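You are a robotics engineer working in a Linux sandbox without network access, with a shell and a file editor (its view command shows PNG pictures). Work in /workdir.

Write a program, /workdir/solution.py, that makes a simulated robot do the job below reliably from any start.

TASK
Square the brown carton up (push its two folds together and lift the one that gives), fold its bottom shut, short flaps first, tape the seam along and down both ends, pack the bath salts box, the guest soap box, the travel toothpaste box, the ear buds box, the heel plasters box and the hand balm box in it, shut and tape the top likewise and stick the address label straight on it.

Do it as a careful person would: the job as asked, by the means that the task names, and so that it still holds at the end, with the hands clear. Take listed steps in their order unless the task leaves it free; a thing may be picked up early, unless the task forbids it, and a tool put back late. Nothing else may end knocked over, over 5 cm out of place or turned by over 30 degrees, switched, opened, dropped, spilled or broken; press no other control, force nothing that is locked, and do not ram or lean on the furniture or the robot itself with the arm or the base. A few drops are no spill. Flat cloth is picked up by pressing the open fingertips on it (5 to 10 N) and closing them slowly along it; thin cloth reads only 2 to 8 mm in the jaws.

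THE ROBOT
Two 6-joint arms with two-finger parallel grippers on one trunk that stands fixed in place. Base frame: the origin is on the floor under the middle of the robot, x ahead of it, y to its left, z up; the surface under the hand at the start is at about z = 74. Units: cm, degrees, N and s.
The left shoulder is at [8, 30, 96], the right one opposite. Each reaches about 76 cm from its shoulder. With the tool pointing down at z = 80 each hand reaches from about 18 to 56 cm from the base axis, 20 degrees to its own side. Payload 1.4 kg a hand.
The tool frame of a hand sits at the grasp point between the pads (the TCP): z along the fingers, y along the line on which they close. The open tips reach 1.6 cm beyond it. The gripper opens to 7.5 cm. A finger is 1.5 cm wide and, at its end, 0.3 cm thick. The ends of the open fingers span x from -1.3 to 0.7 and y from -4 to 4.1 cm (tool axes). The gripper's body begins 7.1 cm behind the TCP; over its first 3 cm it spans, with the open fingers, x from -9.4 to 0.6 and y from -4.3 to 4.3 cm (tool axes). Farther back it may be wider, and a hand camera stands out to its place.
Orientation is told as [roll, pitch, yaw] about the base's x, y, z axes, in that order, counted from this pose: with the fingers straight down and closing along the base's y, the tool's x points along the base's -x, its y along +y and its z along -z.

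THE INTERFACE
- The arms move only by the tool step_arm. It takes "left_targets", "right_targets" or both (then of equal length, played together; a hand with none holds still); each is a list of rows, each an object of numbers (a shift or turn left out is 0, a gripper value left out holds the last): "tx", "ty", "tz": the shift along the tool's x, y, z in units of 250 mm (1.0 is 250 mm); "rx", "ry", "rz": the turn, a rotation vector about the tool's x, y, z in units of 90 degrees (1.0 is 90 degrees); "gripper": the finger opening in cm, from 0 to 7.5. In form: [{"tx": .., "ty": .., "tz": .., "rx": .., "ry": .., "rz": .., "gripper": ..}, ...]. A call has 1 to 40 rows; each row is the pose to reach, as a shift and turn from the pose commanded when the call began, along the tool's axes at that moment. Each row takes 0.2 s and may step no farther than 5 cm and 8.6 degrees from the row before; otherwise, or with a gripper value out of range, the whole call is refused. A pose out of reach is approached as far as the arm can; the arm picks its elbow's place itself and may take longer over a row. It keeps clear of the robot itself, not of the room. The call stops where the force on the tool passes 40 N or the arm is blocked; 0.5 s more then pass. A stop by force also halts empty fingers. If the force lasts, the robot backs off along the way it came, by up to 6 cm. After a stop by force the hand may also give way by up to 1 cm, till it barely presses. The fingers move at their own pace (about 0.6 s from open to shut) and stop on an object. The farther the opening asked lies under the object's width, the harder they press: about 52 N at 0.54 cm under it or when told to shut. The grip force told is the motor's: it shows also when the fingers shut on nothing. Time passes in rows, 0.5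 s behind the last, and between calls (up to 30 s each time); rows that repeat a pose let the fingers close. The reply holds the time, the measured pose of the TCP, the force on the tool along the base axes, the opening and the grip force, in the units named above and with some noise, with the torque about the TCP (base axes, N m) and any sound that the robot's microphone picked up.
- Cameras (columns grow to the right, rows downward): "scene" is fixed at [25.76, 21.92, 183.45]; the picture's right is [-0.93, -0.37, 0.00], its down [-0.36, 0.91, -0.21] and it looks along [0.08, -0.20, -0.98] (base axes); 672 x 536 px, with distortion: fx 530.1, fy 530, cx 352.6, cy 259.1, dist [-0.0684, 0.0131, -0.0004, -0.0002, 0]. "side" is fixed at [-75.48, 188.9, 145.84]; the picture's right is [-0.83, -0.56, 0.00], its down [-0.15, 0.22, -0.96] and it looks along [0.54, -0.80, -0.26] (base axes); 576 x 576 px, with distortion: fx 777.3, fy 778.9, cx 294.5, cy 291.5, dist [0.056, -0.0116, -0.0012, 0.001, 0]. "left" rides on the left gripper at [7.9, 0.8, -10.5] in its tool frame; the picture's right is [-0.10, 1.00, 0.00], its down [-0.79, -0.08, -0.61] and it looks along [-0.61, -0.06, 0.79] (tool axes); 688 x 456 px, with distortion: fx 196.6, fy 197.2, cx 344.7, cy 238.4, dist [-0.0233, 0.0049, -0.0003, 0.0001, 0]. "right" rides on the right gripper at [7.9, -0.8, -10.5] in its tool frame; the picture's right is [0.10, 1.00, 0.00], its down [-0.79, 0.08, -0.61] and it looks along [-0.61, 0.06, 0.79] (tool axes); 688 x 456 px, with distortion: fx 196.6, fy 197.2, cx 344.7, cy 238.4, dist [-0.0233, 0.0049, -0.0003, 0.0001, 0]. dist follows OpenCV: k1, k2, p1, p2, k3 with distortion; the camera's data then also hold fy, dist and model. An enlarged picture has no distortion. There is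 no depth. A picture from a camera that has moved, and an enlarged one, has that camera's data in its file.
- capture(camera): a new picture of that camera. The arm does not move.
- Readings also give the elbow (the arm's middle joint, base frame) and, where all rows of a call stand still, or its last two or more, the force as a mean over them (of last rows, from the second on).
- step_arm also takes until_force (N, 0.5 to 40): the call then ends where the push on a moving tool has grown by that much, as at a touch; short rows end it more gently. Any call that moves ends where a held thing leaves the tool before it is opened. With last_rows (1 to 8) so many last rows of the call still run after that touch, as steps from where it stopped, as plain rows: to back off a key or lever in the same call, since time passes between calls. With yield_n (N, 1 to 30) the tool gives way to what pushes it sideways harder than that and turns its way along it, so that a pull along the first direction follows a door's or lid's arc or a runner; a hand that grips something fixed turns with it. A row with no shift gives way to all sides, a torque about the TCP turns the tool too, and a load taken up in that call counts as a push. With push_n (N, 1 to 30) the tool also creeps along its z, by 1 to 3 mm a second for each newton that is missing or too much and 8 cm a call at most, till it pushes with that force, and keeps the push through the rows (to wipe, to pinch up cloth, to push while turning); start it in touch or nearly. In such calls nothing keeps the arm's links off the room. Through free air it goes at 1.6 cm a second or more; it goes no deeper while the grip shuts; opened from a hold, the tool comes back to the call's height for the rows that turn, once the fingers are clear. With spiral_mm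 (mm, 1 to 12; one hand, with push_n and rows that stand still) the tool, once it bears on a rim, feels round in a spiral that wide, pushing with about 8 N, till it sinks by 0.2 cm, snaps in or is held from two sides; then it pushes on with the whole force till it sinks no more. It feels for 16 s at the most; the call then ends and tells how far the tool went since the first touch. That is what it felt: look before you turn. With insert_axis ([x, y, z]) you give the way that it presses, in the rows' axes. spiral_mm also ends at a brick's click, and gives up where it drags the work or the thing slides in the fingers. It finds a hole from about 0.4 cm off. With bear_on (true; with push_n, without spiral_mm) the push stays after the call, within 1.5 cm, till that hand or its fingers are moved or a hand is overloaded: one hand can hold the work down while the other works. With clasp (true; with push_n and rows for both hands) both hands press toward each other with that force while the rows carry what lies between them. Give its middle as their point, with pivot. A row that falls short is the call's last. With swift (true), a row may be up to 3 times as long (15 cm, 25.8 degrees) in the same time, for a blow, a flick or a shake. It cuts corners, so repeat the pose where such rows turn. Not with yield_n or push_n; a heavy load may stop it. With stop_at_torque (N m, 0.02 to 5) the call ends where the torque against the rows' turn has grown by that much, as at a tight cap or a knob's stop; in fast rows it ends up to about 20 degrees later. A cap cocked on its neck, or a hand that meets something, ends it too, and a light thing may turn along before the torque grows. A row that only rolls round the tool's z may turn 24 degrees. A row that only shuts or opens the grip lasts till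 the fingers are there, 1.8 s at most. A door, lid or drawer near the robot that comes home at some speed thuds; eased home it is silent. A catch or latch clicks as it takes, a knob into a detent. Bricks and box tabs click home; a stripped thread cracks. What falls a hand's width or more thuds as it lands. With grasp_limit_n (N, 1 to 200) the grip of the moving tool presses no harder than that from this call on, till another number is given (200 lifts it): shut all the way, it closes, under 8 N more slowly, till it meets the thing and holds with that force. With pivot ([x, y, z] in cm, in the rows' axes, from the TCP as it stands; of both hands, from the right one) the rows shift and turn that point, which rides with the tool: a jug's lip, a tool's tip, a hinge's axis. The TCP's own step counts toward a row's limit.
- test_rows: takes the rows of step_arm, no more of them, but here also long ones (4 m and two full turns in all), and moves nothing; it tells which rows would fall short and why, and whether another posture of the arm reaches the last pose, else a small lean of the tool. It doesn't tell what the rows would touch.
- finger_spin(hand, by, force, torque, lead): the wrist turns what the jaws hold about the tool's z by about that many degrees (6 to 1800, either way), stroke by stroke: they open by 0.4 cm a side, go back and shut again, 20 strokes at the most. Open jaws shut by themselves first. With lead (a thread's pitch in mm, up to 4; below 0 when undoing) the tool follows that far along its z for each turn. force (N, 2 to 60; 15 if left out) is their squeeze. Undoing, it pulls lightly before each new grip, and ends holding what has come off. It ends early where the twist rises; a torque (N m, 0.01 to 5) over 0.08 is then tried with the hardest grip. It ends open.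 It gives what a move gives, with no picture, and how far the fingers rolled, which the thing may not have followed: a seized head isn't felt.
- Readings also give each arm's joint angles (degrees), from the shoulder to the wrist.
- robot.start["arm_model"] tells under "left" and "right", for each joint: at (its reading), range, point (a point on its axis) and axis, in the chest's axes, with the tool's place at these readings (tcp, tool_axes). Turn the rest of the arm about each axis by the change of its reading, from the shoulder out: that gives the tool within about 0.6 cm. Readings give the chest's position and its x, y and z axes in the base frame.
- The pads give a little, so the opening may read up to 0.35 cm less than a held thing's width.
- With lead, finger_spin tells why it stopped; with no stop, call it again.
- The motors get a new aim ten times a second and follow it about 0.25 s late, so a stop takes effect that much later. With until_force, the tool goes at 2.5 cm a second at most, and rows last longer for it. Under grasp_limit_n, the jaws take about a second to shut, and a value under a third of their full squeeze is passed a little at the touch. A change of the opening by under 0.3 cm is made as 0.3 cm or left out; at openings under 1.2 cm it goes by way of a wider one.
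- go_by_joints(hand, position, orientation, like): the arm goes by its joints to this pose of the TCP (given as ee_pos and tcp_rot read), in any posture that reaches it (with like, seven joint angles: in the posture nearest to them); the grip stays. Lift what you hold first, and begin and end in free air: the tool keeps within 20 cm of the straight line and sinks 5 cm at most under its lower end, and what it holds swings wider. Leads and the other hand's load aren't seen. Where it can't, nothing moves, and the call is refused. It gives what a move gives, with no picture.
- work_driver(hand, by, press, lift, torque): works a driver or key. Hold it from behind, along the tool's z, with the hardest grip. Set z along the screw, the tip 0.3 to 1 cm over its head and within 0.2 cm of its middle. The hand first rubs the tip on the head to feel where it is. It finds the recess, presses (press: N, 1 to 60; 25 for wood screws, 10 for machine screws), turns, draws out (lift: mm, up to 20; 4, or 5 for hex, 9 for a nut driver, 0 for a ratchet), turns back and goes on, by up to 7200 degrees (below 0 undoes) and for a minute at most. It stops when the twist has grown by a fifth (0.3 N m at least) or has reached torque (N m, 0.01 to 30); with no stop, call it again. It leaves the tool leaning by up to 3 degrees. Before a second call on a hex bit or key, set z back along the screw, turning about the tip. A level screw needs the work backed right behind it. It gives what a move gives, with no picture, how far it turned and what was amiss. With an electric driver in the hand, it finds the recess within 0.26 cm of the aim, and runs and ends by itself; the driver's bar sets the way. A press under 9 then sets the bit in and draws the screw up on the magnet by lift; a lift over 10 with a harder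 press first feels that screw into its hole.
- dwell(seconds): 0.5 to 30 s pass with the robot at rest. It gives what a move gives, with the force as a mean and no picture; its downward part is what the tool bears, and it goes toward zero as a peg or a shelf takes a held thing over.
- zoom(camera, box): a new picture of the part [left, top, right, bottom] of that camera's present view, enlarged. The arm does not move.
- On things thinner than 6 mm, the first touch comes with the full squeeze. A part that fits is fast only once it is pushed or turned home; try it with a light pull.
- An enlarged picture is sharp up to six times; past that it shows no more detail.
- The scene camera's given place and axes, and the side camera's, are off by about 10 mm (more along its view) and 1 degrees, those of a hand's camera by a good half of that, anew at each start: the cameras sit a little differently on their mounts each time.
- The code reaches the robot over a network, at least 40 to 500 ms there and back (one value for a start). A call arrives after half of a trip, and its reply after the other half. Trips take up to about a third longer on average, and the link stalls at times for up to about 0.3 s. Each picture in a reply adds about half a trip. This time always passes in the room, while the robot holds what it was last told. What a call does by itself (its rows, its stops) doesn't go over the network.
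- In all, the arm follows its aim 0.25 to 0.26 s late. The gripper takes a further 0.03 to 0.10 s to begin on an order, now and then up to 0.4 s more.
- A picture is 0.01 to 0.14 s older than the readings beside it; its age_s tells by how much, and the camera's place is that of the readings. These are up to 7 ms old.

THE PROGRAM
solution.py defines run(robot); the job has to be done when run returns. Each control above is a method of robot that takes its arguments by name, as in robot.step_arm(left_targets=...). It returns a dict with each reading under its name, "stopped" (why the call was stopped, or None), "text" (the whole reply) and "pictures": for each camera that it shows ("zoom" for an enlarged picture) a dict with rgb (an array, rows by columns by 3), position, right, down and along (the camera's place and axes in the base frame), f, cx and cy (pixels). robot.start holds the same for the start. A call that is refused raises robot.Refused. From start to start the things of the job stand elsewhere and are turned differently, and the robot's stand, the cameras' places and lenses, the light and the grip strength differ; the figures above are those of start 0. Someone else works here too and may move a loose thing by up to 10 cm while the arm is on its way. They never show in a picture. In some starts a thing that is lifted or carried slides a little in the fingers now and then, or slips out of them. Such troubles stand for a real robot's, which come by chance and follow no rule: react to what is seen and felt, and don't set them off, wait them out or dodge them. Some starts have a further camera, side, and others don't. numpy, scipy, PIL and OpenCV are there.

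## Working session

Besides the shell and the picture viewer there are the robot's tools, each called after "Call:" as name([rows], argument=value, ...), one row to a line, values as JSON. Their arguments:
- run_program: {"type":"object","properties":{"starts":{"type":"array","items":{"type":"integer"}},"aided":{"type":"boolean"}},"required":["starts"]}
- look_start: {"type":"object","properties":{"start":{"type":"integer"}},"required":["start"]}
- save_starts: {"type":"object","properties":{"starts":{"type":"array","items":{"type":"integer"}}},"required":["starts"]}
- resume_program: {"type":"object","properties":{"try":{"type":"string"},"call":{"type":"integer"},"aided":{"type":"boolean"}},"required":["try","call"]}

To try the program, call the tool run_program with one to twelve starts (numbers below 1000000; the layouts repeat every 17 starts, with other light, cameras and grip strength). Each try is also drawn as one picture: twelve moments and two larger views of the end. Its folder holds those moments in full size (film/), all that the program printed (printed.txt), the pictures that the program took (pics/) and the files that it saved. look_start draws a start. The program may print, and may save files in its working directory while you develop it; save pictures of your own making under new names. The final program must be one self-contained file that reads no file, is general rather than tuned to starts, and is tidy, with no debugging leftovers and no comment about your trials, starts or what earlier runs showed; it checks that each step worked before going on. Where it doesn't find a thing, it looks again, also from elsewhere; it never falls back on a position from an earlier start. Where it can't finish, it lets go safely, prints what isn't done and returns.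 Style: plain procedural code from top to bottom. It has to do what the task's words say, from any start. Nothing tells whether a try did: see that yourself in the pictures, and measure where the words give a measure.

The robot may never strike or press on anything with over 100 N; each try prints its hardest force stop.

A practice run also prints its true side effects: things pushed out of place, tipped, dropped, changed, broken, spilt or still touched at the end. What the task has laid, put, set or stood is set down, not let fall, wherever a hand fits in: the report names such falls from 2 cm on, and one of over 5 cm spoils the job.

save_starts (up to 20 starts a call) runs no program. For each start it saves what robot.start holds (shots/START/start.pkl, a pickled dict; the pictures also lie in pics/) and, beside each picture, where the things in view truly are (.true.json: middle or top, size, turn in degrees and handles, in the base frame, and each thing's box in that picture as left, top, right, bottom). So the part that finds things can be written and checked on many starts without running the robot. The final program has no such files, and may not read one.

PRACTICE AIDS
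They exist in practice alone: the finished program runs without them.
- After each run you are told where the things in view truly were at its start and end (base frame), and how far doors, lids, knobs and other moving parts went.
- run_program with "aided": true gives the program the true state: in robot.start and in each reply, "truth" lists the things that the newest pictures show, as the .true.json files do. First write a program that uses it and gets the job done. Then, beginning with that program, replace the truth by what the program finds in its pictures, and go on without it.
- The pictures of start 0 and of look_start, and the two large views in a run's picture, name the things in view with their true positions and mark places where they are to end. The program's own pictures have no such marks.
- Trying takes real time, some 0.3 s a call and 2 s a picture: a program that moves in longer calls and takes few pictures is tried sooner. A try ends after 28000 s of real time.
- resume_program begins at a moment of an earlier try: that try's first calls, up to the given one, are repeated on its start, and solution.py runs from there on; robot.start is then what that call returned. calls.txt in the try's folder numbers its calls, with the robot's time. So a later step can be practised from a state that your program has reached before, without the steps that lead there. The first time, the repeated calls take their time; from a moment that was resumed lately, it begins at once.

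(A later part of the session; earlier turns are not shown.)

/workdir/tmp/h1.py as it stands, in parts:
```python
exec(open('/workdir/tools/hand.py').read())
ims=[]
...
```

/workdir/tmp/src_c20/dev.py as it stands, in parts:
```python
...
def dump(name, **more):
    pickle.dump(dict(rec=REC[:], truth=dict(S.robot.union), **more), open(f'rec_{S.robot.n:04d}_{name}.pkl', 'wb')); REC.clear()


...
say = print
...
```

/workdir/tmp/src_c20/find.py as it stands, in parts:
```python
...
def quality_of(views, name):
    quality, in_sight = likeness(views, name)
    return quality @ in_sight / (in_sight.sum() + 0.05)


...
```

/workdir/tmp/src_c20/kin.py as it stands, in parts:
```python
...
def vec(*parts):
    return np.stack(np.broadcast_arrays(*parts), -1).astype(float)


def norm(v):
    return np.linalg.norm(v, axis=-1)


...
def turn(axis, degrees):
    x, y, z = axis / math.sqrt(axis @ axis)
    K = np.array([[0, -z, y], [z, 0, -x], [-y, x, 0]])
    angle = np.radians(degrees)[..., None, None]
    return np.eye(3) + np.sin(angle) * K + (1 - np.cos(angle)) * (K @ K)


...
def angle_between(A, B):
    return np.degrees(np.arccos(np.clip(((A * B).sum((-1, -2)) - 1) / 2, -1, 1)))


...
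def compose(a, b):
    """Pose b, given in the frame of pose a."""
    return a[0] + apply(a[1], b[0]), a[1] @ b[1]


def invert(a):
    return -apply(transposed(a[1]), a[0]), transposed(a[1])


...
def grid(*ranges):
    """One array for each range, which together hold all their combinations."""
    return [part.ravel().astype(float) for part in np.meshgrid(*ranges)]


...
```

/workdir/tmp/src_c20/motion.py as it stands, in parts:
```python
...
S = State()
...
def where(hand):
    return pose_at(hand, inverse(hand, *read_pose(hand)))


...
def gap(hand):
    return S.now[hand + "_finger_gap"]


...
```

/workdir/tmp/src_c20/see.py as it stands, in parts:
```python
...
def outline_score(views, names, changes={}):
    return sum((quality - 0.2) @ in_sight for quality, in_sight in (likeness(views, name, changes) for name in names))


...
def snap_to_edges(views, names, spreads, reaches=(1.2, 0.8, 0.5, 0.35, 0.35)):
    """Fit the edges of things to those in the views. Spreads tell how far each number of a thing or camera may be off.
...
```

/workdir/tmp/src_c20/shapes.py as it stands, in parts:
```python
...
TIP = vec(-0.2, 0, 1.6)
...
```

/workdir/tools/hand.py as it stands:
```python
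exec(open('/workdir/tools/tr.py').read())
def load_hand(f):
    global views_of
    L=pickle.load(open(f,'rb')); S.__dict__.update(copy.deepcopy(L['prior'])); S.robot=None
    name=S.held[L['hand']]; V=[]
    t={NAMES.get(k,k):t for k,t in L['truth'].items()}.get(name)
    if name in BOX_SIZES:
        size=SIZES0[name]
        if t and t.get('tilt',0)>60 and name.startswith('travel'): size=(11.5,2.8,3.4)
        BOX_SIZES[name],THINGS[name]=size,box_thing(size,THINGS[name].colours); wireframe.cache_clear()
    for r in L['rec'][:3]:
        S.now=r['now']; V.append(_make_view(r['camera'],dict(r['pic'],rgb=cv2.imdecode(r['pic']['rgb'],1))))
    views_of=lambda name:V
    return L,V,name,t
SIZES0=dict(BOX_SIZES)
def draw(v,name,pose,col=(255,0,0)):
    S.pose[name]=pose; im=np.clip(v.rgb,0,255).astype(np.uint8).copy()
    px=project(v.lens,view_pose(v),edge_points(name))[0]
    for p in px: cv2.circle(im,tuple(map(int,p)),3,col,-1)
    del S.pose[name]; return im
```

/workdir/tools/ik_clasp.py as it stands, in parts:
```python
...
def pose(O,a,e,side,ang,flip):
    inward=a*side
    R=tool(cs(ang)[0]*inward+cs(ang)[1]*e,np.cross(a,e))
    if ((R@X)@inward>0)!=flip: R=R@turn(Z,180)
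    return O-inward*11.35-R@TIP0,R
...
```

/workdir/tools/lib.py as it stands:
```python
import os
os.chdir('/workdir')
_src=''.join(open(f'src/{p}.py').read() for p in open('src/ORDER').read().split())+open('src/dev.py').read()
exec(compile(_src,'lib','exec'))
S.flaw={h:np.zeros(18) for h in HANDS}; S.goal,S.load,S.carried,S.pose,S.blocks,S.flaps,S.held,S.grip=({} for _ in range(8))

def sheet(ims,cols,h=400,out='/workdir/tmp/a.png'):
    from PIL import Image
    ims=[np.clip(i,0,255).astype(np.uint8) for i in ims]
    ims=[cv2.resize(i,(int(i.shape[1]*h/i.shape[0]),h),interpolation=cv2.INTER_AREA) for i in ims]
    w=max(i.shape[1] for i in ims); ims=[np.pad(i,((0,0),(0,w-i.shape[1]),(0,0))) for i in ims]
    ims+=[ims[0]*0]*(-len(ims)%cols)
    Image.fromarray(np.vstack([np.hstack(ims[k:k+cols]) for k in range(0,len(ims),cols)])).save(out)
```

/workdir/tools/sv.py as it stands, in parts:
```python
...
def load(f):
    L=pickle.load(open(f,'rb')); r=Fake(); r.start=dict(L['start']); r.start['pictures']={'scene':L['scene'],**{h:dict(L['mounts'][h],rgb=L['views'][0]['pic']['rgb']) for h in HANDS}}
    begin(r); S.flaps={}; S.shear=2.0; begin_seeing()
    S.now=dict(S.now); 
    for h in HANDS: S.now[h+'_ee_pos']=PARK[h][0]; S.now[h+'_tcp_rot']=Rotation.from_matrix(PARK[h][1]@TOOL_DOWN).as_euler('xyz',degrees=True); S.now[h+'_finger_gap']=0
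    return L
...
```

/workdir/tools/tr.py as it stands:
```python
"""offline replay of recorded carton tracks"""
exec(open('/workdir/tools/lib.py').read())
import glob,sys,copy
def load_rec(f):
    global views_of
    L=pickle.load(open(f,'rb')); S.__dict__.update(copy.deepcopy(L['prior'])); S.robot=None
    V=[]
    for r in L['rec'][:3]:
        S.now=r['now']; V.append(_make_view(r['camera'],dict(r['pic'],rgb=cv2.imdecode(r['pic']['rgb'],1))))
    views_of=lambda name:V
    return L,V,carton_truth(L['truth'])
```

```bash
cd /workdir && export OMP_NUM_THREADS=1 && cat > tmp/h2.py <<'E'
exec(open('/workdir/tools/hand.py').read())
import time
fs=sorted(glob.glob('runs/1[12]*/rec_*_hand.pkl'))
part=int(sys.argv[1]); out=[]
for f in fs[part::2]:
    try: L,V,name,t=load_hand(f)
    except Exception as e: say(f,e); continue
    if t is None: continue
    hand=L['hand']; before=S.grip[hand]; views=V
    if gap(hand)<1.2: continue
    sway=0.8 if name=='gun' else 4.0
    expected=compose(where(hand),invert(before)); spread=np.repeat((0.6,sway),3)
    t0=time.time()
    def outline(pose):
        S.pose[name]=pose
        return outline_score(views,[name])
    def fitted(pose,spread):
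        S.pose[name]=pose
        fit=snap_to_edges(views,[name],{name:spread})[name]
        return fit,quality_of(views,name),S.pose[name]
    x,z,angle=grid(np.arange(-3,4,1.5),(-1,0,1.5,3),range(-90,91,10))
    R=turn(Y,angle)
    slid=list(zip(*compose(compose(where(hand),(TIP+vec(x,0,z)-R@TIP,R)),invert(before))))
    sc=np.array([outline(p) for p in slid]); order=np.argsort(-sc)[:6]
    res=[fitted(expected,spread)+((0,0,0),outline(expected))]+[fitted(slid[k],np.repeat((0.6,4.0),3))+((x[k],z[k],angle[k]),sc[k]) for k in order]
    out.append(dict(f=f,name=name,t=t,res=res,expected=expected,dt=time.time()-t0))
pickle.dump(out,open(f'tmp/h2_{part}.pkl','wb'))
E
(timeout 570 python3 tmp/h2.py 0 & timeout 570 python3 tmp/h2.py 1; wait); ls -la tmp/h2_*
```

```text
-rw-r--r-- 1 agent agent 485238 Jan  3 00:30 tmp/h2_0.pkl
-rw-r--r-- 1 agent agent 482914 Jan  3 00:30 tmp/h2_1.pkl
```

```bash
cd /workdir && export OMP_NUM_THREADS=1 && cat > tmp/h3.py <<'E'
exec(open('/workdir/tools/lib.py').read())
D=sum((pickle.load(open(f'tmp/h2_{k}.pkl','rb')) for k in (0,1)),[])
say(len(D),np.mean([d['dt'] for d in D]), D[0]['t'])
def err(d,pose):
    t=d['t']; 
    c=pose[0] if d['name']!='gun' else None
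    tilt=np.degrees(np.arccos(np.clip(abs(pose[1][2,2]),0,1)))
    return (norm(pose[0]-t['centre']), tilt-(t.get('tilt') or 0))
for d in D:
    r=d['res']; k=1+int(np.argmax([f+0.5*q for f,q,*_ in r[1:]]))
    e0,e1=err(d,r[0][2]),err(d,r[k][2])
    differ=norm(r[0][2][0]-r[k][2][0])>0.6 or angle_between(r[0][2][1],r[k][2][1])>6
    if r[0][0]<0.55 or differ and r[k][0]+0.5*r[k][1]>r[0][0]+0.5*r[0][1]-0.03:
        say(d['f'][5:-9],d['name'][:6],f"exp {r[0][0]:.2f} q{r[0][1]:.2f} e{e0[0]:.1f} {e0[1]:.0f} | slid {r[k][0]:.2f} q{r[k][1]:.2f} e{e1[0]:.1f} {e1[1]:.0f}",k,np.array(r[k][3]),'tilt',d['t'].get('tilt'), f"d {norm(r[0][2][0]-r[k][2][0]):.1f} {angle_between(r[0][2][1],r[k][2][1]):.0f}")
E
python3 tmp/h3.py
```

```text
417 0.13935139825304063 {'name': 'red tape gun', 'centre': [52.6, -8.7, 116.8], 'size': [30.7, 12.5, 5.8], 'yaw': -28.0, 'tilt': 89, 'foot_top_z': [100.2, 133.4], 'handles': [[48.4, -6.6, 125.1]]}
110_start17/rec_0655 bath s exp 0.75 q0.70 e0.7 -0 | slid 0.77 q0.67 e2.1 66 1 [ 0.   1.5 70. ] tilt 14 d 2.0 74
110_start19/rec_0392 gun exp 0.66 q0.58 e0.5 -2 | slid 0.74 q0.58 e1.8 -1 6 [3. 0. 0.] tilt 91 d 1.9 1
110_start19/rec_0618 heel p exp 0.56 q0.65 e0.5 0 | slid 0.75 q0.70 e2.6 27 4 [ 1.5  3.  30. ] tilt 35 d 3.1 30
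110_start21/rec_0548 gun exp 0.62 q0.37 e0.4 -0 | slid 0.62 q0.41 e0.9 -14 4 [ 1.5  0.  10. ] tilt 90 d 0.8 14
110_start22/rec_0614 travel exp 0.67 q0.53 e0.1 0 | slid 0.78 q0.64 e5.0 50 3 [ 1.5  1.5 70. ] tilt 13 d 5.0 66
110_start22/rec_0734 ear bu exp 0.69 q0.64 e0.3 1 | slid 0.74 q0.77 e4.9 40 2 [-1.5  3.  50. ] tilt 4 d 4.9 46
110_start23/rec_0373 gun exp 0.81 q0.58 e0.7 1 | slid 0.80 q0.63 e0.9 -6 3 [  0.  -1. -10.] tilt 89 d 0.2 7
110_start23/rec_0549 travel exp 0.68 q0.58 e0.2 1 | slid 0.74 q0.68 e5.1 50 5 [ 1.5  1.5 60. ] tilt 10 d 5.0 63
110_start23/rec_0625 bath s exp 0.70 q0.70 e1.0 -0 | slid 0.70 q0.74 e0.6 -0 5 [ 0.  0. 10.] tilt 14 d 0.6 7
110_start25/rec_0484 heel p exp 0.63 q0.70 e0.2 0 | slid 0.73 q0.76 e2.9 26 2 [ 0.  3. 30.] tilt 28 d 2.9 29
110_start25/rec_0576 guest  exp 0.68 q0.78 e0.3 -0 | slid 0.77 q0.85 e2.0 35 6 [ 3.   1.5 40. ] tilt 16 d 2.2 38
110_start26/rec_0552 heel p exp 0.62 q0.71 e0.6 -0 | slid 0.69 q0.85 e1.3 24 5 [ 1.5  0.  30. ] tilt 28 d 1.6 28
110_start26/rec_0627 guest  exp 0.66 q0.73 e0.4 -0 | slid 0.72 q0.80 e2.4 36 2 [ 1.5  1.5 40. ] tilt 20 d 2.4 38
110_start26/rec_0720 hand b exp 0.70 q0.81 e0.5 0 | slid 0.74 q0.81 e0.2 52 4 [ 0.   1.5 90. ] tilt 20 d 0.4 85
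110_start26/rec_0892 gun exp 0.78 q0.42 e0.6 0 | slid 0.77 q0.42 e0.8 -5 3 [  0.  -1. -10.] tilt 89 d 0.2 7
110_start28/rec_0535 heel p exp 0.62 q0.85 e0.3 -0 | slid 0.76 q0.90 e1.1 16 6 [ 1.5  1.5 20. ] tilt 33 d 1.1 18
110_start28/rec_0628 guest  exp 0.63 q0.77 e0.4 0 | slid 0.66 q0.87 e0.9 11 2 [ 0.   1.5 10. ] tilt 17 d 0.9 12
110_start28/rec_0711 hand b exp 0.65 q0.89 e0.5 -1 | slid 0.72 q0.87 e0.5 -9 3 [ 0. -1. 20.] tilt 18 d 0.6 20
110_start31/rec_0527 gun exp 0.74 q0.58 e0.4 1 | slid 0.78 q0.62 e0.7 -5 2 [  0.  -1. -10.] tilt 89 d 0.4 7
113_start18/rec_0518 gun exp 0.77 q0.48 e0.5 0 | slid 0.80 q0.53 e0.3 -6 4 [1.5 0.  0. ] tilt 89 d 0.3 7
113_start18/rec_0695 travel exp 0.79 q0.66 e0.2 -1 | slid 0.77 q0.72 e6.2 51 1 [-1.5  3.  60. ] tilt 8 d 6.0 59
113_start18/rec_0771 bath s exp 0.70 q0.59 e1.0 -3 | slid 0.78 q0.66 e2.8 68 6 [ 0.   1.5 70. ] tilt 13 d 2.7 83
113_start18/rec_0830 ear bu exp 0.74 q0.63 e0.3 1 | slid 0.72 q0.63 e4.7 35 4 [-1.5  3.  50. ] tilt 7 d 4.9 41
113_start29/rec_0695 bath s exp 0.70 q0.75 e0.6 2 | slid 0.78 q0.64 e3.8 68 2 [ 0.  3. 90.] tilt 14 d 3.6 90
113_start29/rec_0755 ear bu exp 0.69 q0.67 e0.5 1 | slid 0.67 q0.76 e2.9 39 5 [ 0.   1.5 50. ] tilt 4 d 2.9 46
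113_start30/rec_0376 gun exp 0.71 q0.39 e0.6 1 | slid 0.72 q0.38 e1.0 -4 5 [  0.  -1. -10.] tilt 89 d 0.4 8
113_start30/rec_0631 bath s exp 0.69 q0.71 e1.1 1 | slid 0.73 q0.73 e1.0 -1 2 [ 0.  0. 10.] tilt 12 d 0.4 8
113_start32/rec_0602 travel exp 0.60 q0.50 e1.3 2 | slid 0.76 q0.79 e0.2 2 5 [ -1.5   0.  -10. ] tilt 7 d 1.3 1
113_start32/rec_0681 bath s exp 0.66 q0.66 e0.5 -1 | slid 0.71 q0.66 e0.1 -2 2 [  0.   0. -10.] tilt 15 d 0.3 10
113_start32/rec_0751 ear bu exp 0.69 q0.64 e0.4 -0 | slid 0.79 q0.66 e4.6 36 5 [-1.5  3.  50. ] tilt 5 d 4.6 42
113_start34/rec_0560 heel p exp 0.59 q0.68 e0.7 0 | slid 0.77 q0.79 e2.7 23 1 [ 0.  3. 30.] tilt 26 d 2.4 27
113_start37/rec_0494 heel p exp 0.62 q0.64 e0.4 -1 | slid 0.76 q0.77 e3.0 24 5 [ 0.  3. 40.] tilt 28 d 2.9 29
113_start37/rec_0568 guest  exp 0.70 q0.73 e0.3 -1 | slid 0.80 q0.79 e2.5 37 4 [ 1.5  1.5 50. ] tilt 21 d 2.4 40
113_start38/rec_0564 heel p exp 0.62 q0.68 e0.4 0 | slid 0.72 q0.84 e1.9 26 4 [ 1.5  1.5 40. ] tilt 28 d 2.1 29
113_start38/rec_0638 guest  exp 0.68 q0.74 e0.5 0 | slid 0.71 q0.72 e2.0 37 4 [ 1.5  0.  50. ] tilt 18 d 2.4 44
113_start38/rec_0723 hand b exp 0.72 q0.88 e0.4 -1 | slid 0.74 q0.87 e0.4 51 6 [  1.5   0.  -90. ] tilt 19 d 0.7 95
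113_start41/rec_0501 heel p exp 0.59 q0.88 e0.3 2 | slid 0.74 q0.86 e1.5 15 2 [ 0.   1.5 20. ] tilt 39 d 1.2 14
113_start41/rec_0642 hand b exp 0.76 q0.80 e0.6 1 | slid 0.79 q0.80 e0.6 54 4 [ 0.  0. 80.] tilt 17 d 0.6 86
113_start44/rec_0762 bath s exp 0.74 q0.72 e0.7 -0 | slid 0.74 q0.73 e0.3 1 2 [ 0.  0. 10.] tilt 14 d 0.5 6
113_start44/rec_0844 ear bu exp 0.70 q0.68 e0.4 -0 | slid 0.70 q0.73 e4.6 23 1 [-1.5  3.  30. ] tilt 7 d 4.4 31
117_start35/rec_0660 guest  exp 0.64 q0.77 e0.6 -1 | slid 0.72 q0.81 e1.8 35 3 [ 3.  0. 40.] tilt 16 d 2.3 38
117_start36/rec_0618 heel p exp 0.62 q0.70 e0.6 0 | slid 0.77 q0.81 e2.1 21 5 [ 0.  3. 30.] tilt 35 d 2.6 23
117_start36/rec_0691 guest  exp 0.72 q0.75 e0.6 0 | slid 0.80 q0.78 e1.6 33 5 [ 3.  0. 40.] tilt 18 d 2.2 36
117_start36/rec_0759 bath s exp 0.57 q0.65 e1.0 0 | slid 0.61 q0.70 e1.1 58 4 [  1.5   0.  -70. ] tilt 12 d 2.0 63
117_start36/rec_0830 ear bu exp 0.72 q0.62 e0.6 1 | slid 0.68 q0.70 e2.6 37 3 [ 0.   1.5 40. ] tilt 4 d 2.9 41
117_start45/rec_0563 heel p exp 0.55 q0.79 e0.3 -0 | slid 0.77 q0.80 e1.1 17 3 [ 1.5  0.  20. ] tilt 33 d 1.2 19
117_start45/rec_0636 guest  exp 0.54 q0.75 e0.3 -1 | slid 0.75 q0.65 e3.3 36 3 [ 1.5  3.  40. ] tilt 16 d 3.4 39
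117_start46/rec_0664 heel p exp 0.62 q0.69 e0.5 0 | slid 0.60 q0.81 e1.8 8 3 [ 0.   1.5 10. ] tilt 28 d 1.6 9
117_start46/rec_0761 guest  exp 0.67 q0.79 e0.3 -0 | slid 0.76 q0.76 e2.2 41 2 [ 1.5  1.5 50. ] tilt 20 d 2.5 43
117_start46/rec_0822 hand b exp 0.72 q0.70 e0.4 0 | slid 0.72 q0.66 e3.8 21 5 [ -3.   3. -20.] tilt 18 d 3.5 22
117_start50/rec_0854 ear bu exp 0.69 q0.64 e0.5 -1 | slid 0.70 q0.73 e4.3 33 6 [-1.5  3.  50. ] tilt 7 d 4.3 41
117_start54/rec_0624 ear bu exp 0.74 q0.66 e0.3 0 | slid 0.72 q0.68 e2.6 38 6 [ 0.   1.5 50. ] tilt 5 d 2.7 42
117_start55/rec_0474 gun exp 0.61 q0.40 e0.6 -4 | slid 0.69 q0.49 e0.3 -12 2 [ 1.5  1.5 10. ] tilt 93 d 0.5 9
117_start56/rec_0571 heel p exp 0.62 q0.67 e0.4 1 | slid 0.54 q0.81 e1.6 7 2 [ 0.   1.5 10. ] tilt 28 d 2.0 8
117_start56/rec_0643 guest  exp 0.63 q0.77 e0.3 0 | slid 0.75 q0.69 e2.5 44 6 [ 0.  0. 50.] tilt 20 d 2.7 47
117_start58/rec_0531 heel p exp 0.50 q0.87 e0.2 1 | slid 0.76 q0.86 e1.1 13 4 [ 0.   1.5 20. ] tilt 38 d 1.2 13
117_start58/rec_0606 guest  exp 0.59 q0.75 e0.3 0 | slid 0.67 q0.84 e2.0 33 3 [ 1.5  1.5 40. ] tilt 18 d 2.1 34
117_start61/rec_0521 heel p exp 0.62 q0.71 e0.6 -0 | slid 0.59 q0.78 e0.5 6 4 [ 0.  0. 10.] tilt 28 d 0.4 7
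117_start61/rec_0598 guest  exp 0.70 q0.78 e0.5 -0 | slid 0.79 q0.76 e2.1 39 4 [ 1.5  1.5 50. ] tilt 21 d 2.5 42
117_start65/rec_0567 heel p exp 0.62 q0.68 e0.6 1 | slid 0.77 q0.88 e1.7 26 2 [ 1.5  1.5 40. ] tilt 30 d 1.9 29
117_start65/rec_0645 guest  exp 0.71 q0.76 e0.6 -0 | slid 0.72 q0.83 e1.9 35 4 [ 1.5  1.5 40. ] tilt 17 d 2.2 37
117_start65/rec_0951 gun exp 0.71 q0.41 e0.5 -0 | slid 0.71 q0.46 e0.4 -7 1 [ 1.5  1.5 10. ] tilt 90 d 0.4 8
121_start68/rec_0594 heel p exp 0.62 q0.69 e0.6 -1 | slid 0.76 q0.74 e3.0 27 5 [ 0.  3. 30.] tilt 28 d 2.8 32
121_start68/rec_0664 guest  exp 0.66 q0.75 e0.3 0 | slid 0.73 q0.80 e2.4 40 4 [ 1.5  1.5 50. ] tilt 24 d 2.5 42
121_start68/rec_0739 hand b exp 0.72 q0.75 e0.4 -1 | slid 0.74 q0.73 e0.5 52 6 [ 0.  0. 90.] tilt 18 d 0.7 86
121_start70/rec_0589 heel p exp 0.57 q0.72 e0.6 -0 | slid 0.74 q0.88 e1.4 22 2 [ 1.5  1.5 30. ] tilt 36 d 1.5 24
121_start70/rec_0659 guest  exp 0.64 q0.74 e0.5 -1 | slid 0.73 q0.77 e1.7 34 3 [ 3.  0. 40.] tilt 19 d 2.1 36
121_start70/rec_0725 bath s exp 0.64 q0.62 e0.9 -3 | slid 0.68 q0.64 e1.0 -4 3 [ 0.  0. 10.] tilt 12 d 0.5 8
121_start70/rec_0781 bath s exp 0.59 q0.67 e0.4 -6 | slid 0.77 q0.59 e2.4 68 2 [ 0.  3. 80.] tilt 13 d 2.5 77
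121_start70/rec_0849 ear bu exp 0.72 q0.61 e0.3 2 | slid 0.76 q0.64 e4.6 36 1 [-1.5  3.  40. ] tilt 4 d 4.9 42
121_start72/rec_0386 gun exp 0.75 q0.60 e0.4 -0 | slid 0.75 q0.66 e0.6 -5 5 [  0.  -1. -10.] tilt 89 d 0.2 7
121_start72/rec_0672 ear bu exp 0.71 q0.63 e0.3 -0 | slid 0.73 q0.81 e4.1 37 4 [-1.5  3.  50. ] tilt 4 d 4.1 42
121_start74/rec_0737 ear bu exp 0.69 q0.64 e0.3 1 | slid 0.71 q0.63 e4.6 37 2 [-1.5  3.  40. ] tilt 5 d 4.8 42
121_start76/rec_0569 travel exp 0.64 q0.66 e0.1 1 | slid 0.70 q0.71 e7.3 51 4 [-1.5  3.  70. ] tilt 9 d 7.3 66
121_start78/rec_0679 ear bu exp 0.69 q0.60 e0.7 1 | slid 0.71 q0.64 e4.5 37 3 [-1.5  3.  50. ] tilt 4 d 4.3 43
121_start80/rec_0627 bath s exp 0.66 q0.68 e1.0 -2 | slid 0.75 q0.58 e2.2 63 1 [ 0.   1.5 70. ] tilt 12 d 2.2 75
121_start80/rec_0683 ear bu exp 0.68 q0.64 e0.3 1 | slid 0.73 q0.67 e4.4 35 1 [-1.5  3.  40. ] tilt 4 d 4.6 39
121_start81/rec_0687 ear bu exp 0.64 q0.62 e0.6 -1 | slid 0.73 q0.67 e2.4 22 6 [ 0.   1.5 20. ] tilt 5 d 2.6 28
121_start82/rec_0407 gun exp 0.60 q0.35 e0.5 1 | slid 0.66 q0.37 e2.5 0 3 [ 3. -1.  0.] tilt 89 d 2.6 3
121_start90/rec_0534 heel p exp 0.63 q0.72 e0.6 -0 | slid 0.71 q0.84 e1.3 26 6 [ 1.5  0.  30. ] tilt 28 d 1.7 30
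121_start90/rec_0607 guest  exp 0.70 q0.77 e0.5 -0 | slid 0.77 q0.70 e2.3 41 4 [ 0.  0. 50.] tilt 19 d 2.6 46
121_start90/rec_1100 gun exp 0.76 q0.57 e0.4 1 | slid 0.70 q0.69 e0.6 -7 2 [  0.  -1. -10.] tilt 89 d 0.3 9
121_start94/rec_0528 heel p exp 0.63 q0.73 e0.6 -0 | slid 0.68 q0.66 e2.9 18 6 [ 0.  3. 20.] tilt 26 d 2.6 22
121_start94/rec_0812 gun exp 0.74 q0.43 e0.6 1 | slid 0.76 q0.50 e0.3 -4 6 [ 1.5 -1.   0. ] tilt 89 d 0.3 6
122_start103/rec_0507 heel p exp 0.60 q0.72 e0.5 0 | slid 0.76 q0.85 e1.5 23 2 [ 1.5  1.5 30. ] tilt 36 d 1.7 25
122_start103/rec_0602 guest  exp 0.72 q0.77 e0.5 1 | slid 0.75 q0.83 e1.8 37 5 [ 1.5  1.5 40. ] tilt 19 d 2.3 37
122_start103/rec_0697 hand b exp 0.74 q0.88 e0.5 -1 | slid 0.74 q0.88 e0.5 46 6 [ 0.  0. 80.] tilt 21 d 0.8 84
122_start103/rec_0893 gun exp 0.73 q0.37 e0.3 1 | slid 0.73 q0.40 e0.3 -8 3 [ 0.   1.5 10. ] tilt 89 d 0.4 9
122_start104/rec_0592 heel p exp 0.52 q0.64 e0.7 -0 | slid 0.76 q0.80 e2.6 22 4 [ 0.  3. 30.] tilt 31 d 2.6 26
122_start104/rec_0666 guest  exp 0.71 q0.75 e0.5 1 | slid 0.69 q0.83 e1.4 29 1 [ 1.5  1.5 30. ] tilt 23 d 1.8 29
122_start104/rec_0742 hand b exp 0.68 q0.85 e0.4 -1 | slid 0.68 q0.86 e0.3 60 6 [ 0.   1.5 90. ] tilt 15 d 0.4 85
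122_start104/rec_0961 gun exp 0.64 q0.45 e0.5 -0 | slid 0.77 q0.40 e0.8 -6 4 [  0.  -1. -10.] tilt 90 d 0.3 7
122_start105/rec_0494 heel p exp 0.58 q0.72 e0.3 -0 | slid 0.61 q0.88 e1.5 5 4 [-1.5  1.5  0. ] tilt 30 d 1.5 7
122_start105/rec_0569 guest  exp 0.62 q0.73 e0.4 -1 | slid 0.75 q0.77 e2.3 37 5 [ 1.5  1.5 50. ] tilt 12 d 2.5 41
122_start106/rec_0378 gun exp 0.75 q0.58 e0.4 -5 | slid 0.84 q0.66 e0.7 -9 1 [  0.  -1. -10.] tilt 94 d 0.4 6
122_start106/rec_0691 guest  exp 0.41 q0.74 e0.8 5 | slid 0.58 q0.76 e2.1 4 5 [-1.5  1.5  0. ] tilt 20 d 1.3 4
122_start106/rec_0743 guest  exp 0.65 q0.68 e0.7 -1 | slid 0.59 q0.80 e2.5 8 1 [-1.5  1.5 10. ] tilt 20 d 2.1 11
122_start107/rec_0479 gun exp 0.39 q-0.21 e4.5 -2 | slid 0.81 q0.62 e0.8 -1 3 [-1.5  3.   0. ] tilt 90 d 4.8 1
122_start109/rec_0520 heel p exp 0.60 q0.88 e0.3 3 | slid 0.76 q0.87 e1.4 16 1 [ 0.   1.5 20. ] tilt 39 d 1.1 14
122_start109/rec_0594 guest  exp 0.68 q0.71 e0.2 1 | slid 0.70 q0.86 e2.7 38 2 [ 1.5  3.  40. ] tilt 23 d 2.7 39
122_start110/rec_0529 heel p exp 0.64 q0.71 e0.2 -1 | slid 0.74 q0.69 e3.3 30 3 [ 0.  3. 40.] tilt 29 d 3.2 34
122_start110/rec_0602 guest  exp 0.69 q0.76 e0.3 -1 | slid 0.82 q0.83 e2.1 39 3 [ 3.   1.5 50. ] tilt 20 d 2.3 41
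122_start110/rec_0677 hand b exp 0.69 q0.66 e0.3 -1 | slid 0.72 q0.69 e1.8 9 5 [-1.5  0.  40. ] tilt 21 d 1.5 46
122_start110/rec_0853 gun exp 0.74 q0.49 e0.4 1 | slid 0.74 q0.56 e0.1 -7 1 [ 1.5  1.5 10. ] tilt 89 d 0.4 9
122_start113/rec_0505 heel p exp 0.62 q0.80 e0.2 0 | slid 0.77 q0.77 e2.2 20 6 [ 1.5  3.  30. ] tilt 32 d 2.1 21
122_start113/rec_0576 guest  exp 0.72 q0.75 e0.2 -1 | slid 0.80 q0.65 e3.4 37 4 [ 1.5  3.  40. ] tilt 21 d 3.5 39
122_start113/rec_0814 gun exp 0.73 q0.38 e0.5 1 | slid 0.79 q0.46 e0.5 -2 5 [ 1.5 -1.   0. ] tilt 89 d 0.7 3
122_start114/rec_0522 heel p exp 0.60 q0.73 e0.3 1 | slid 0.73 q0.84 e1.3 20 6 [ 1.5  1.5 30. ] tilt 32 d 1.6 21
122_start114/rec_0598 guest  exp 0.68 q0.73 e0.4 1 | slid 0.74 q0.85 e1.8 32 5 [ 1.5  1.5 40. ] tilt 20 d 2.1 32
122_start114/rec_0659 hand b exp 0.72 q0.70 e0.6 -1 | slid 0.72 q0.72 e0.4 22 2 [  0.   0. -20.] tilt 21 d 0.5 24
122_start115/rec_0530 heel p exp 0.64 q0.69 e0.5 -1 | slid 0.69 q0.84 e1.2 26 5 [ 1.5  0.  30. ] tilt 32 d 1.7 30
122_start115/rec_0605 guest  exp 0.64 q0.78 e0.5 0 | slid 0.72 q0.76 e2.1 39 3 [ 1.5  1.5 50. ] tilt 20 d 2.4 41
122_start116/rec_0554 heel p exp 0.59 q0.70 e0.5 0 | slid 0.72 q0.88 e1.5 22 1 [ 1.5  1.5 30. ] tilt 32 d 1.7 26
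122_start116/rec_0628 guest  exp 0.66 q0.77 e0.6 0 | slid 0.64 q0.84 e1.5 28 1 [ 1.5  1.5 30. ] tilt 20 d 1.7 29
122_start116/rec_0687 hand b exp 0.72 q0.88 e0.4 -1 | slid 0.74 q0.87 e0.5 47 5 [  1.5   0.  -90. ] tilt 21 d 0.8 95
122_start118/rec_0497 heel p exp 0.62 q0.71 e0.4 1 | slid 0.76 q0.90 e1.3 22 3 [ 1.5  1.5 30. ] tilt 32 d 1.6 24
122_start118/rec_0574 guest  exp 0.69 q0.84 e0.4 0 | slid 0.72 q0.77 e2.1 42 2 [ 3.   1.5 40. ] tilt 12 d 2.5 44
110_start17/rec_0545 heel p exp 0.60 q0.64 e0.4 0 | slid 0.75 q0.80 e3.1 27 2 [ 0.  3. 30.] tilt 28 d 3.1 31
110_start17/rec_0697 hand b exp 0.63 q0.78 e0.4 -1 | slid 0.69 q0.76 e0.5 52 3 [ 0.  0. 80.] tilt 18 d 0.7 85
110_start17/rec_0869 gun exp 0.66 q0.42 e0.3 1 | slid 0.65 q0.49 e0.3 -5 1 [ 1.5 -1.   0. ] tilt 89 d 0.4 7
110_start19/rec_0808 ear bu exp 0.65 q0.67 e0.5 1 | slid 0.72 q0.68 e2.4 40 5 [ 0.   1.5 50. ] tilt 5 d 2.5 46
110_start21/rec_0591 gun exp 0.62 q0.37 e0.4 0 | slid 0.58 q0.48 e2.6 -17 2 [ 3.   1.5 20. ] tilt 89 d 2.8 18
110_start21/rec_0677 gun exp 0.62 q0.37 e0.4 1 | slid 0.58 q0.40 e0.7 -11 4 [ 0.   1.5 10. ] tilt 89 d 0.7 12
110_start22/rec_0579 heel p exp 0.62 q0.70 e0.5 -0 | slid 0.76 q0.70 e3.2 30 5 [ 0.  3. 40.] tilt 28 d 3.1 34
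110_start23/rec_0585 guest  exp 0.64 q0.76 e0.6 -0 | slid 0.78 q0.78 e2.2 40 3 [ 1.5  1.5 50. ] tilt 18 d 2.6 42
110_start23/rec_0663 hand b exp 0.72 q0.84 e0.4 -0 | slid 0.74 q0.84 e0.4 53 2 [ 0.   1.5 90. ] tilt 20 d 0.4 85
110_start25/rec_0362 gun exp 0.71 q0.38 e0.5 1 | slid 0.68 q0.46 e0.2 -7 1 [ 1.5  1.5 10. ] tilt 89 d 0.6 10
110_start26/rec_0588 travel exp 0.78 q0.69 e0.2 0 | slid 0.77 q0.78 e5.3 47 4 [ 0.  3. 70.] tilt 11 d 5.2 61
110_start26/rec_0667 bath s exp 0.64 q0.74 e0.4 -1 | slid 0.78 q0.64 e2.3 63 4 [ 0.   1.5 70. ] tilt 13 d 2.4 76
110_start26/rec_0758 ear bu exp 0.70 q0.64 e0.4 -0 | slid 0.74 q0.71 e3.9 35 4 [-1.5  3.  50. ] tilt 5 d 4.0 39
110_start27/rec_0341 gun exp 0.73 q0.50 e0.7 1 | slid 0.71 q0.51 e1.0 -6 2 [  0.  -1. -10.] tilt 89 d 0.3 8
110_start28/rec_0672 bath s exp 0.70 q0.68 e0.8 -2 | slid 0.77 q0.68 e2.1 62 1 [ 0.   1.5 70. ] tilt 13 d 2.1 76
110_start28/rec_0734 ear bu exp 0.69 q0.65 e0.4 -2 | slid 0.70 q0.58 e4.6 35 5 [-1.5  3.  50. ] tilt 7 d 4.8 42
113_start18/rec_0657 heel p exp 0.60 q0.72 e0.5 -0 | slid 0.67 q0.75 e2.5 22 1 [ 0.  3. 30.] tilt 36 d 2.4 26
113_start18/rec_0732 guest  exp 0.71 q0.73 e0.4 -0 | slid 0.75 q0.83 e2.0 34 4 [ 1.5  1.5 40. ] tilt 18 d 2.2 35
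113_start18/rec_0807 hand b exp 0.72 q0.88 e0.3 -2 | slid 0.73 q0.89 e0.3 59 5 [  0.    1.5 -80. ] tilt 18 d 0.3 88
113_start29/rec_0582 heel p exp 0.70 q0.73 e0.3 1 | slid 0.71 q0.85 e1.5 30 1 [ 1.5  0.  40. ] tilt 28 d 1.7 34
113_start29/rec_0656 guest  exp 0.62 q0.79 e0.4 -0 | slid 0.67 q0.74 e1.2 24 4 [ 0.  0. 30.] tilt 14 d 1.3 27
113_start30/rec_0515 heel p exp 0.59 q0.69 e0.8 -0 | slid 0.59 q0.80 e1.8 8 1 [ 0.   1.5 10. ] tilt 26 d 1.3 10
113_start30/rec_0592 guest  exp 0.70 q0.78 e0.6 0 | slid 0.77 q0.77 e2.1 40 3 [ 1.5  1.5 50. ] tilt 22 d 2.4 42
113_start30/rec_0833 gun exp 0.74 q0.41 e0.5 1 | slid 0.73 q0.46 e0.4 -6 2 [ 1.5  1.5 10. ] tilt 89 d 0.3 7
113_start32/rec_0539 heel p exp 0.64 q0.71 e0.4 1 | slid 0.79 q0.87 e1.2 21 2 [ 1.5  1.5 30. ] tilt 35 d 1.6 22
113_start32/rec_0644 guest  exp 0.61 q0.61 e1.2 4 | slid 0.77 q0.90 e1.9 27 2 [ 0.   1.5 30. ] tilt 14 d 0.7 23
113_start32/rec_0711 hand b exp 0.72 q0.83 e0.3 -0 | slid 0.74 q0.82 e0.5 47 5 [ 0.  0. 90.] tilt 21 d 0.7 86
113_start34/rec_0749 ear bu exp 0.64 q0.64 e0.2 -1 | slid 0.76 q0.61 e3.9 18 4 [-1.5  3.  20. ] tilt 6 d 4.1 26
113_start37/rec_0607 bath s exp 0.68 q0.69 e0.8 0 | slid 0.74 q0.77 e0.5 -2 6 [ 0.  0. 10.] tilt 15 d 0.5 7
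113_start37/rec_0651 ear bu exp 0.63 q0.62 e0.4 0 | slid 0.67 q0.64 e4.4 38 6 [-1.5  3.  50. ] tilt 3 d 4.5 42
113_start38/rec_0745 ear bu exp 0.67 q0.65 e0.5 -1 | slid 0.67 q0.71 e2.9 16 5 [ 0.  3. 20.] tilt 7 d 2.6 17
113_start41/rec_0664 ear bu exp 0.72 q0.63 e0.4 -1 | slid 0.71 q0.62 e4.7 37 3 [-1.5  3.  50. ] tilt 5 d 4.7 42
113_start44/rec_0595 heel p exp 0.66 q0.72 e0.6 0 | slid 0.72 q0.70 e3.1 30 5 [ 0.  3. 40.] tilt 27 d 3.0 34
113_start44/rec_0723 guest  exp 0.72 q0.80 e0.4 1 | slid 0.77 q0.76 e2.7 43 4 [ 1.5  3.  50. ] tilt 20 d 2.9 45
117_start35/rec_0541 heel p exp 0.62 q0.70 e0.6 -0 | slid 0.72 q0.80 e2.8 22 1 [ 0.  3. 30.] tilt 36 d 2.8 24
117_start35/rec_0616 guest  exp 0.50 q0.73 e0.4 -0 | slid 0.59 q0.83 e1.1 26 6 [ 1.5  0.  30. ] tilt 16 d 1.4 29
117_start35/rec_0799 ear bu exp 0.70 q0.62 e0.5 -1 | slid 0.75 q0.67 e4.4 38 3 [-1.5  3.  50. ] tilt 5 d 4.6 42
117_start36/rec_0731 bath s exp 0.61 q0.64 e1.1 -3 | slid 0.63 q0.66 e1.3 -4 2 [ 0.  0. 10.] tilt 12 d 0.7 10
117_start36/rec_0783 hand b exp 0.72 q0.65 e0.3 -2 | slid 0.74 q0.65 e0.6 49 5 [ 0.  0. 80.] tilt 19 d 0.8 83
117_start45/rec_0600 travel exp 0.63 q0.71 e0.2 1 | slid 0.69 q0.74 e6.6 55 5 [ 0.  3. 70.] tilt 8 d 6.5 67
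117_start45/rec_0676 bath s exp 0.61 q0.73 e0.4 -2 | slid 0.76 q0.66 e2.3 65 1 [ 0.   1.5 70. ] tilt 15 d 2.1 75
117_start45/rec_0737 ear bu exp 0.69 q0.64 e0.3 0 | slid 0.73 q0.67 e2.8 37 6 [ 0.   1.5 50. ] tilt 7 d 3.0 43
117_start46/rec_0859 ear bu exp 0.68 q0.68 e0.5 1 | slid 0.70 q0.80 e4.8 38 3 [-1.5  3.  50. ] tilt 6 d 4.7 45
117_start50/rec_0645 heel p exp 0.63 q0.69 e0.7 0 | slid 0.70 q0.82 e1.1 25 3 [ 1.5  0.  30. ] tilt 27 d 1.7 29
117_start50/rec_0749 guest  exp 0.63 q0.76 e0.5 0 | slid 0.71 q0.77 e2.2 37 6 [ 1.5  1.5 50. ] tilt 20 d 2.5 39
117_start50/rec_0816 hand b exp 0.68 q0.81 e0.3 -0 | slid 0.74 q0.78 e0.4 64 3 [  0.   0. -60.] tilt 18 d 0.2 65
117_start54/rec_0467 heel p exp 0.59 q0.69 e0.2 0 | slid 0.77 q0.86 e1.4 21 3 [ 1.5  1.5 30. ] tilt 32 d 1.6 24
117_start54/rec_0541 guest  exp 0.67 q0.73 e0.2 0 | slid 0.77 q0.83 e2.1 36 5 [ 1.5  1.5 50. ] tilt 23 d 2.3 37
117_start54/rec_0794 gun exp 0.75 q0.38 e0.4 1 | slid 0.72 q0.44 e0.1 -6 4 [ 1.5 -1.   0. ] tilt 89 d 0.4 8
117_start56/rec_0726 ear bu exp 0.69 q0.65 e0.5 0 | slid 0.78 q0.78 e5.0 38 3 [-1.5  3.  50. ] tilt 5 d 4.8 44
117_start58/rec_0691 ear bu exp 0.68 q0.61 e0.3 -1 | slid 0.74 q0.66 e4.7 36 5 [-1.5  3.  50. ] tilt 5 d 4.8 41
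117_start61/rec_0695 ear bu exp 0.68 q0.66 e0.5 1 | slid 0.67 q0.67 e2.5 37 6 [ 0.   1.5 50. ] tilt 6 d 2.6 44
117_start65/rec_0428 gun exp 0.77 q0.34 e0.4 1 | slid 0.73 q0.40 e0.3 -7 1 [ 0.   1.5 10. ] tilt 89 d 0.3 8
117_start65/rec_0603 travel exp 0.79 q0.70 e0.2 1 | slid 0.74 q0.78 e5.4 46 4 [ 0.  3. 70.] tilt 11 d 5.2 64
121_start68/rec_0454 gun exp 0.77 q0.51 e0.2 0 | slid 0.77 q0.51 e1.5 -0 5 [1.5 0.  0. ] tilt 89 d 1.6 0
121_start68/rec_0701 bath s exp 0.74 q0.70 e0.9 -1 | slid 0.74 q0.73 e0.3 0 5 [ 0.  0. 10.] tilt 13 d 0.6 7
121_start70/rec_0753 bath s exp 0.64 q0.61 e0.9 -6 | slid 0.66 q0.64 e0.9 -4 1 [ 0.  0. 10.] tilt 13 d 0.5 9
121_start72/rec_0525 heel p exp 0.68 q0.68 e0.5 1 | slid 0.68 q0.77 e2.8 25 2 [ 0.  3. 30.] tilt 28 d 2.9 29
121_start72/rec_0652 hand b exp 0.72 q0.81 e0.2 -1 | slid 0.74 q0.80 e0.5 45 6 [ 0.  0. 80.] tilt 22 d 0.7 84
121_start74/rec_0555 heel p exp 0.59 q0.72 e0.3 -1 | slid 0.74 q0.67 e3.1 28 5 [ 0.  3. 40.] tilt 28 d 3.2 32
121_start74/rec_0627 guest  exp 0.64 q0.74 e0.4 -1 | slid 0.72 q0.75 e2.0 39 2 [ 1.5  1.5 50. ] tilt 21 d 2.3 42
121_start76/rec_0535 heel p exp 0.62 q0.72 e0.3 -0 | slid 0.76 q0.88 e1.7 27 1 [ 1.5  1.5 30. ] tilt 36 d 1.8 30
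121_start76/rec_0604 guest  exp 0.69 q0.77 e0.4 -0 | slid 0.72 q0.81 e2.1 39 4 [ 3.   1.5 50. ] tilt 15 d 2.4 42
121_start76/rec_0674 hand b exp 0.72 q0.87 e0.4 -1 | slid 0.74 q0.85 e0.5 46 6 [ 0.  0. 80.] tilt 21 d 0.8 85
121_start78/rec_0513 heel p exp 0.62 q0.66 e0.7 0 | slid 0.73 q0.80 e2.8 26 2 [ 0.  3. 30.] tilt 28 d 2.8 30
121_start78/rec_0589 guest  exp 0.72 q0.75 e0.6 -0 | slid 0.81 q0.80 e2.2 39 3 [ 1.5  1.5 50. ] tilt 20 d 2.5 42
121_start78/rec_0645 hand b exp 0.75 q0.81 e0.4 0 | slid 0.78 q0.80 e0.5 54 4 [  1.5   0.  -90. ] tilt 17 d 0.4 93
121_start80/rec_0518 heel p exp 0.57 q0.71 e0.5 -0 | slid 0.76 q0.74 e2.9 24 5 [ 0.  3. 40.] tilt 28 d 2.8 28
121_start80/rec_0590 guest  exp 0.62 q0.75 e0.5 -0 | slid 0.77 q0.76 e1.9 36 1 [ 1.5  1.5 40. ] tilt 19 d 2.3 39
121_start80/rec_0647 hand b exp 0.67 q0.74 e0.4 -0 | slid 0.74 q0.74 e0.2 7 3 [  0.   0. -10.] tilt 18 d 0.2 8
121_start81/rec_0522 heel p exp 0.60 q0.69 e0.7 -0 | slid 0.78 q0.81 e1.3 26 4 [ 1.5  0.  30. ] tilt 28 d 1.8 30
121_start81/rec_0593 guest  exp 0.72 q0.77 e0.6 0 | slid 0.76 q0.76 e2.0 39 6 [ 1.5  1.5 50. ] tilt 19 d 2.4 41
121_start82/rec_0544 heel p exp 0.54 q0.71 e0.7 -1 | slid 0.74 q0.75 e3.0 25 6 [ 0.  3. 40.] tilt 28 d 2.8 29
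121_start82/rec_0613 guest  exp 0.64 q0.72 e0.2 -1 | slid 0.75 q0.84 e1.8 32 2 [ 1.5  1.5 40. ] tilt 15 d 1.9 35
121_start83/rec_0525 heel p exp 0.63 q0.72 e0.3 -0 | slid 0.62 q0.85 e1.5 9 6 [0.  1.5 0. ] tilt 36 d 1.5 11
121_start83/rec_0653 guest  exp 0.65 q0.72 e0.3 1 | slid 0.63 q0.76 e1.9 35 5 [ 1.5  1.5 40. ] tilt 17 d 2.2 36
121_start90/rec_0397 gun exp 0.74 q0.53 e0.4 0 | slid 0.74 q0.64 e0.7 -6 1 [ -1.5  -1.  -10. ] tilt 89 d 0.3 8
121_start90/rec_0571 travel exp 0.64 q0.67 e0.2 0 | slid 0.78 q0.79 e4.9 46 5 [ 1.5  1.5 60. ] tilt 13 d 4.9 61
121_start90/rec_0700 ear bu exp 0.67 q0.65 e0.4 -0 | slid 0.62 q0.79 e4.5 31 3 [-1.5  3.  40. ] tilt 7 d 4.4 40
121_start94/rec_0390 gun exp 0.59 q0.37 e0.6 1 | slid 0.61 q0.47 e1.8 -5 4 [ 3. -1.  0.] tilt 89 d 2.2 7
121_start94/rec_0676 ear bu exp 0.68 q0.61 e0.3 -0 | slid 0.76 q0.67 e2.4 39 5 [ 0.   1.5 50. ] tilt 4 d 2.5 45
122_start103/rec_0365 gun exp 0.72 q0.35 e0.4 1 | slid 0.69 q0.39 e0.7 -7 6 [ 1.5 -1.   0. ] tilt 89 d 0.8 9
122_start103/rec_0639 bath s exp 0.64 q0.74 e0.8 -2 | slid 0.65 q0.74 e1.1 -2 4 [ 0.  0. 10.] tilt 13 d 0.5 6
122_start103/rec_0719 ear bu exp 0.65 q0.29 e3.4 -46 | slid 0.84 q0.77 e0.3 1 4 [ 0.   1.5 60. ] tilt 49 d 3.1 48
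122_start104/rec_0450 gun exp 0.63 q0.39 e0.6 1 | slid 0.74 q0.50 e1.7 -4 2 [3. 0. 0.] tilt 89 d 2.1 5
122_start104/rec_0705 bath s exp 0.74 q0.70 e1.6 -0 | slid 0.76 q0.67 e4.2 65 2 [-1.5  3.  80. ] tilt 14 d 3.1 81
122_start104/rec_0790 ear bu exp 0.65 q0.62 e0.6 0 | slid 0.63 q0.61 e4.7 26 1 [-1.5  3.  30. ] tilt 4 d 4.9 32
122_start105/rec_0607 bath s exp 0.65 q0.61 e0.7 2 | slid 0.78 q0.67 e0.9 -1 4 [ 0.  0. 10.] tilt 15 d 0.5 8
122_start105/rec_0649 ear bu exp 0.66 q0.18 e3.7 -48 | slid 0.74 q0.77 e1.1 -8 5 [ 1.5 -1.  50. ] tilt 54 d 3.0 47
122_start106/rec_0522 heel p exp 0.59 q0.68 e0.5 -0 | slid 0.72 q0.75 e3.0 24 4 [ 0.  3. 30.] tilt 32 d 2.9 28
122_start106/rec_0665 guest  exp 0.36 q0.53 e1.1 -1 | slid 0.65 q0.74 e2.1 4 4 [-1.5  1.5  0. ] tilt 19 d 1.9 8
122_start106/rec_0717 guest  exp 0.47 q0.73 e0.8 5 | slid 0.63 q0.78 e0.5 15 5 [ 0. -1. 20.] tilt 18 d 0.9 12
122_start107/rec_0419 gun exp 0.55 q0.09 e3.9 -3 | slid 0.71 q0.55 e0.7 -3 3 [-1.5  3.   0. ] tilt 92 d 3.3 5
122_start109/rec_0557 travel exp 0.62 q0.89 e0.3 1 | slid 0.75 q0.76 e2.1 18 5 [ 1.5  3.  20. ] tilt 26 d 2.0 18
122_start109/rec_0637 bath s exp 0.62 q0.70 e0.6 -1 | slid 0.76 q0.66 e2.8 68 6 [ 0.  0. 80.] tilt 15 d 2.5 81
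122_start110/rec_0404 gun exp 0.71 q0.43 e0.3 1 | slid 0.72 q0.49 e0.3 -8 1 [ 1.5  1.5 10. ] tilt 89 d 0.5 9
122_start110/rec_0639 bath s exp 0.65 q0.55 e0.4 1 | slid 0.72 q0.59 e1.1 -2 1 [ 0.  0. 10.] tilt 14 d 0.8 5
122_start113/rec_0363 gun exp 0.79 q0.34 e0.4 1 | slid 0.76 q0.42 e0.2 -7 1 [ 1.5  1.5 10. ] tilt 89 d 0.4 9
122_start113/rec_0676 ear bu exp 0.77 q0.68 e0.4 -1 | slid 0.77 q0.61 e4.9 38 2 [-1.5  3.  50. ] tilt 5 d 5.0 44
122_start114/rec_0377 gun exp 0.66 q0.57 e0.6 1 | slid 0.77 q0.60 e0.9 -8 2 [ -1.5  -1.  -10. ] tilt 89 d 0.5 10
122_start114/rec_0562 travel exp 0.47 q0.85 e0.3 -0 | slid 0.78 q0.85 e0.9 12 4 [ 1.5  1.5 20. ] tilt 27 d 1.2 12
122_start114/rec_0636 bath s exp 0.71 q0.60 e0.8 -2 | slid 0.72 q0.67 e0.3 -0 1 [ 0.  0. 10.] tilt 14 d 0.6 7
122_start114/rec_0696 ear bu exp 0.69 q0.63 e0.5 0 | slid 0.69 q0.81 e4.2 22 3 [-1.5  3.  20. ] tilt 5 d 3.9 28
122_start116/rec_0409 gun exp 0.75 q0.42 e0.3 1 | slid 0.71 q0.48 e2.5 0 6 [ 3. -1.  0.] tilt 89 d 2.5 2
122_start116/rec_0666 bath s exp 0.64 q0.66 e0.8 1 | slid 0.72 q0.70 e1.1 -0 2 [ 0.  0. 10.] tilt 12 d 0.6 6
122_start116/rec_0708 ear bu exp 0.70 q0.65 e0.4 -0 | slid 0.75 q0.67 e2.4 18 6 [ 0.   1.5 20. ] tilt 4 d 2.5 24
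122_start118/rec_0536 travel exp 0.69 q0.75 e0.2 1 | slid 0.81 q0.75 e1.6 16 4 [ 1.5  1.5 20. ] tilt 19 d 1.5 16
122_start118/rec_0611 bath s exp 0.68 q0.65 e0.9 2 | slid 0.68 q0.70 e0.6 -2 4 [ 0.  0. 10.] tilt 13 d 0.4 7
122_start118/rec_0653 ear bu exp 0.67 q0.65 e0.3 -1 | slid 0.68 q0.68 e2.3 37 5 [ 0.   1.5 50. ] tilt 6 d 2.5 43
```

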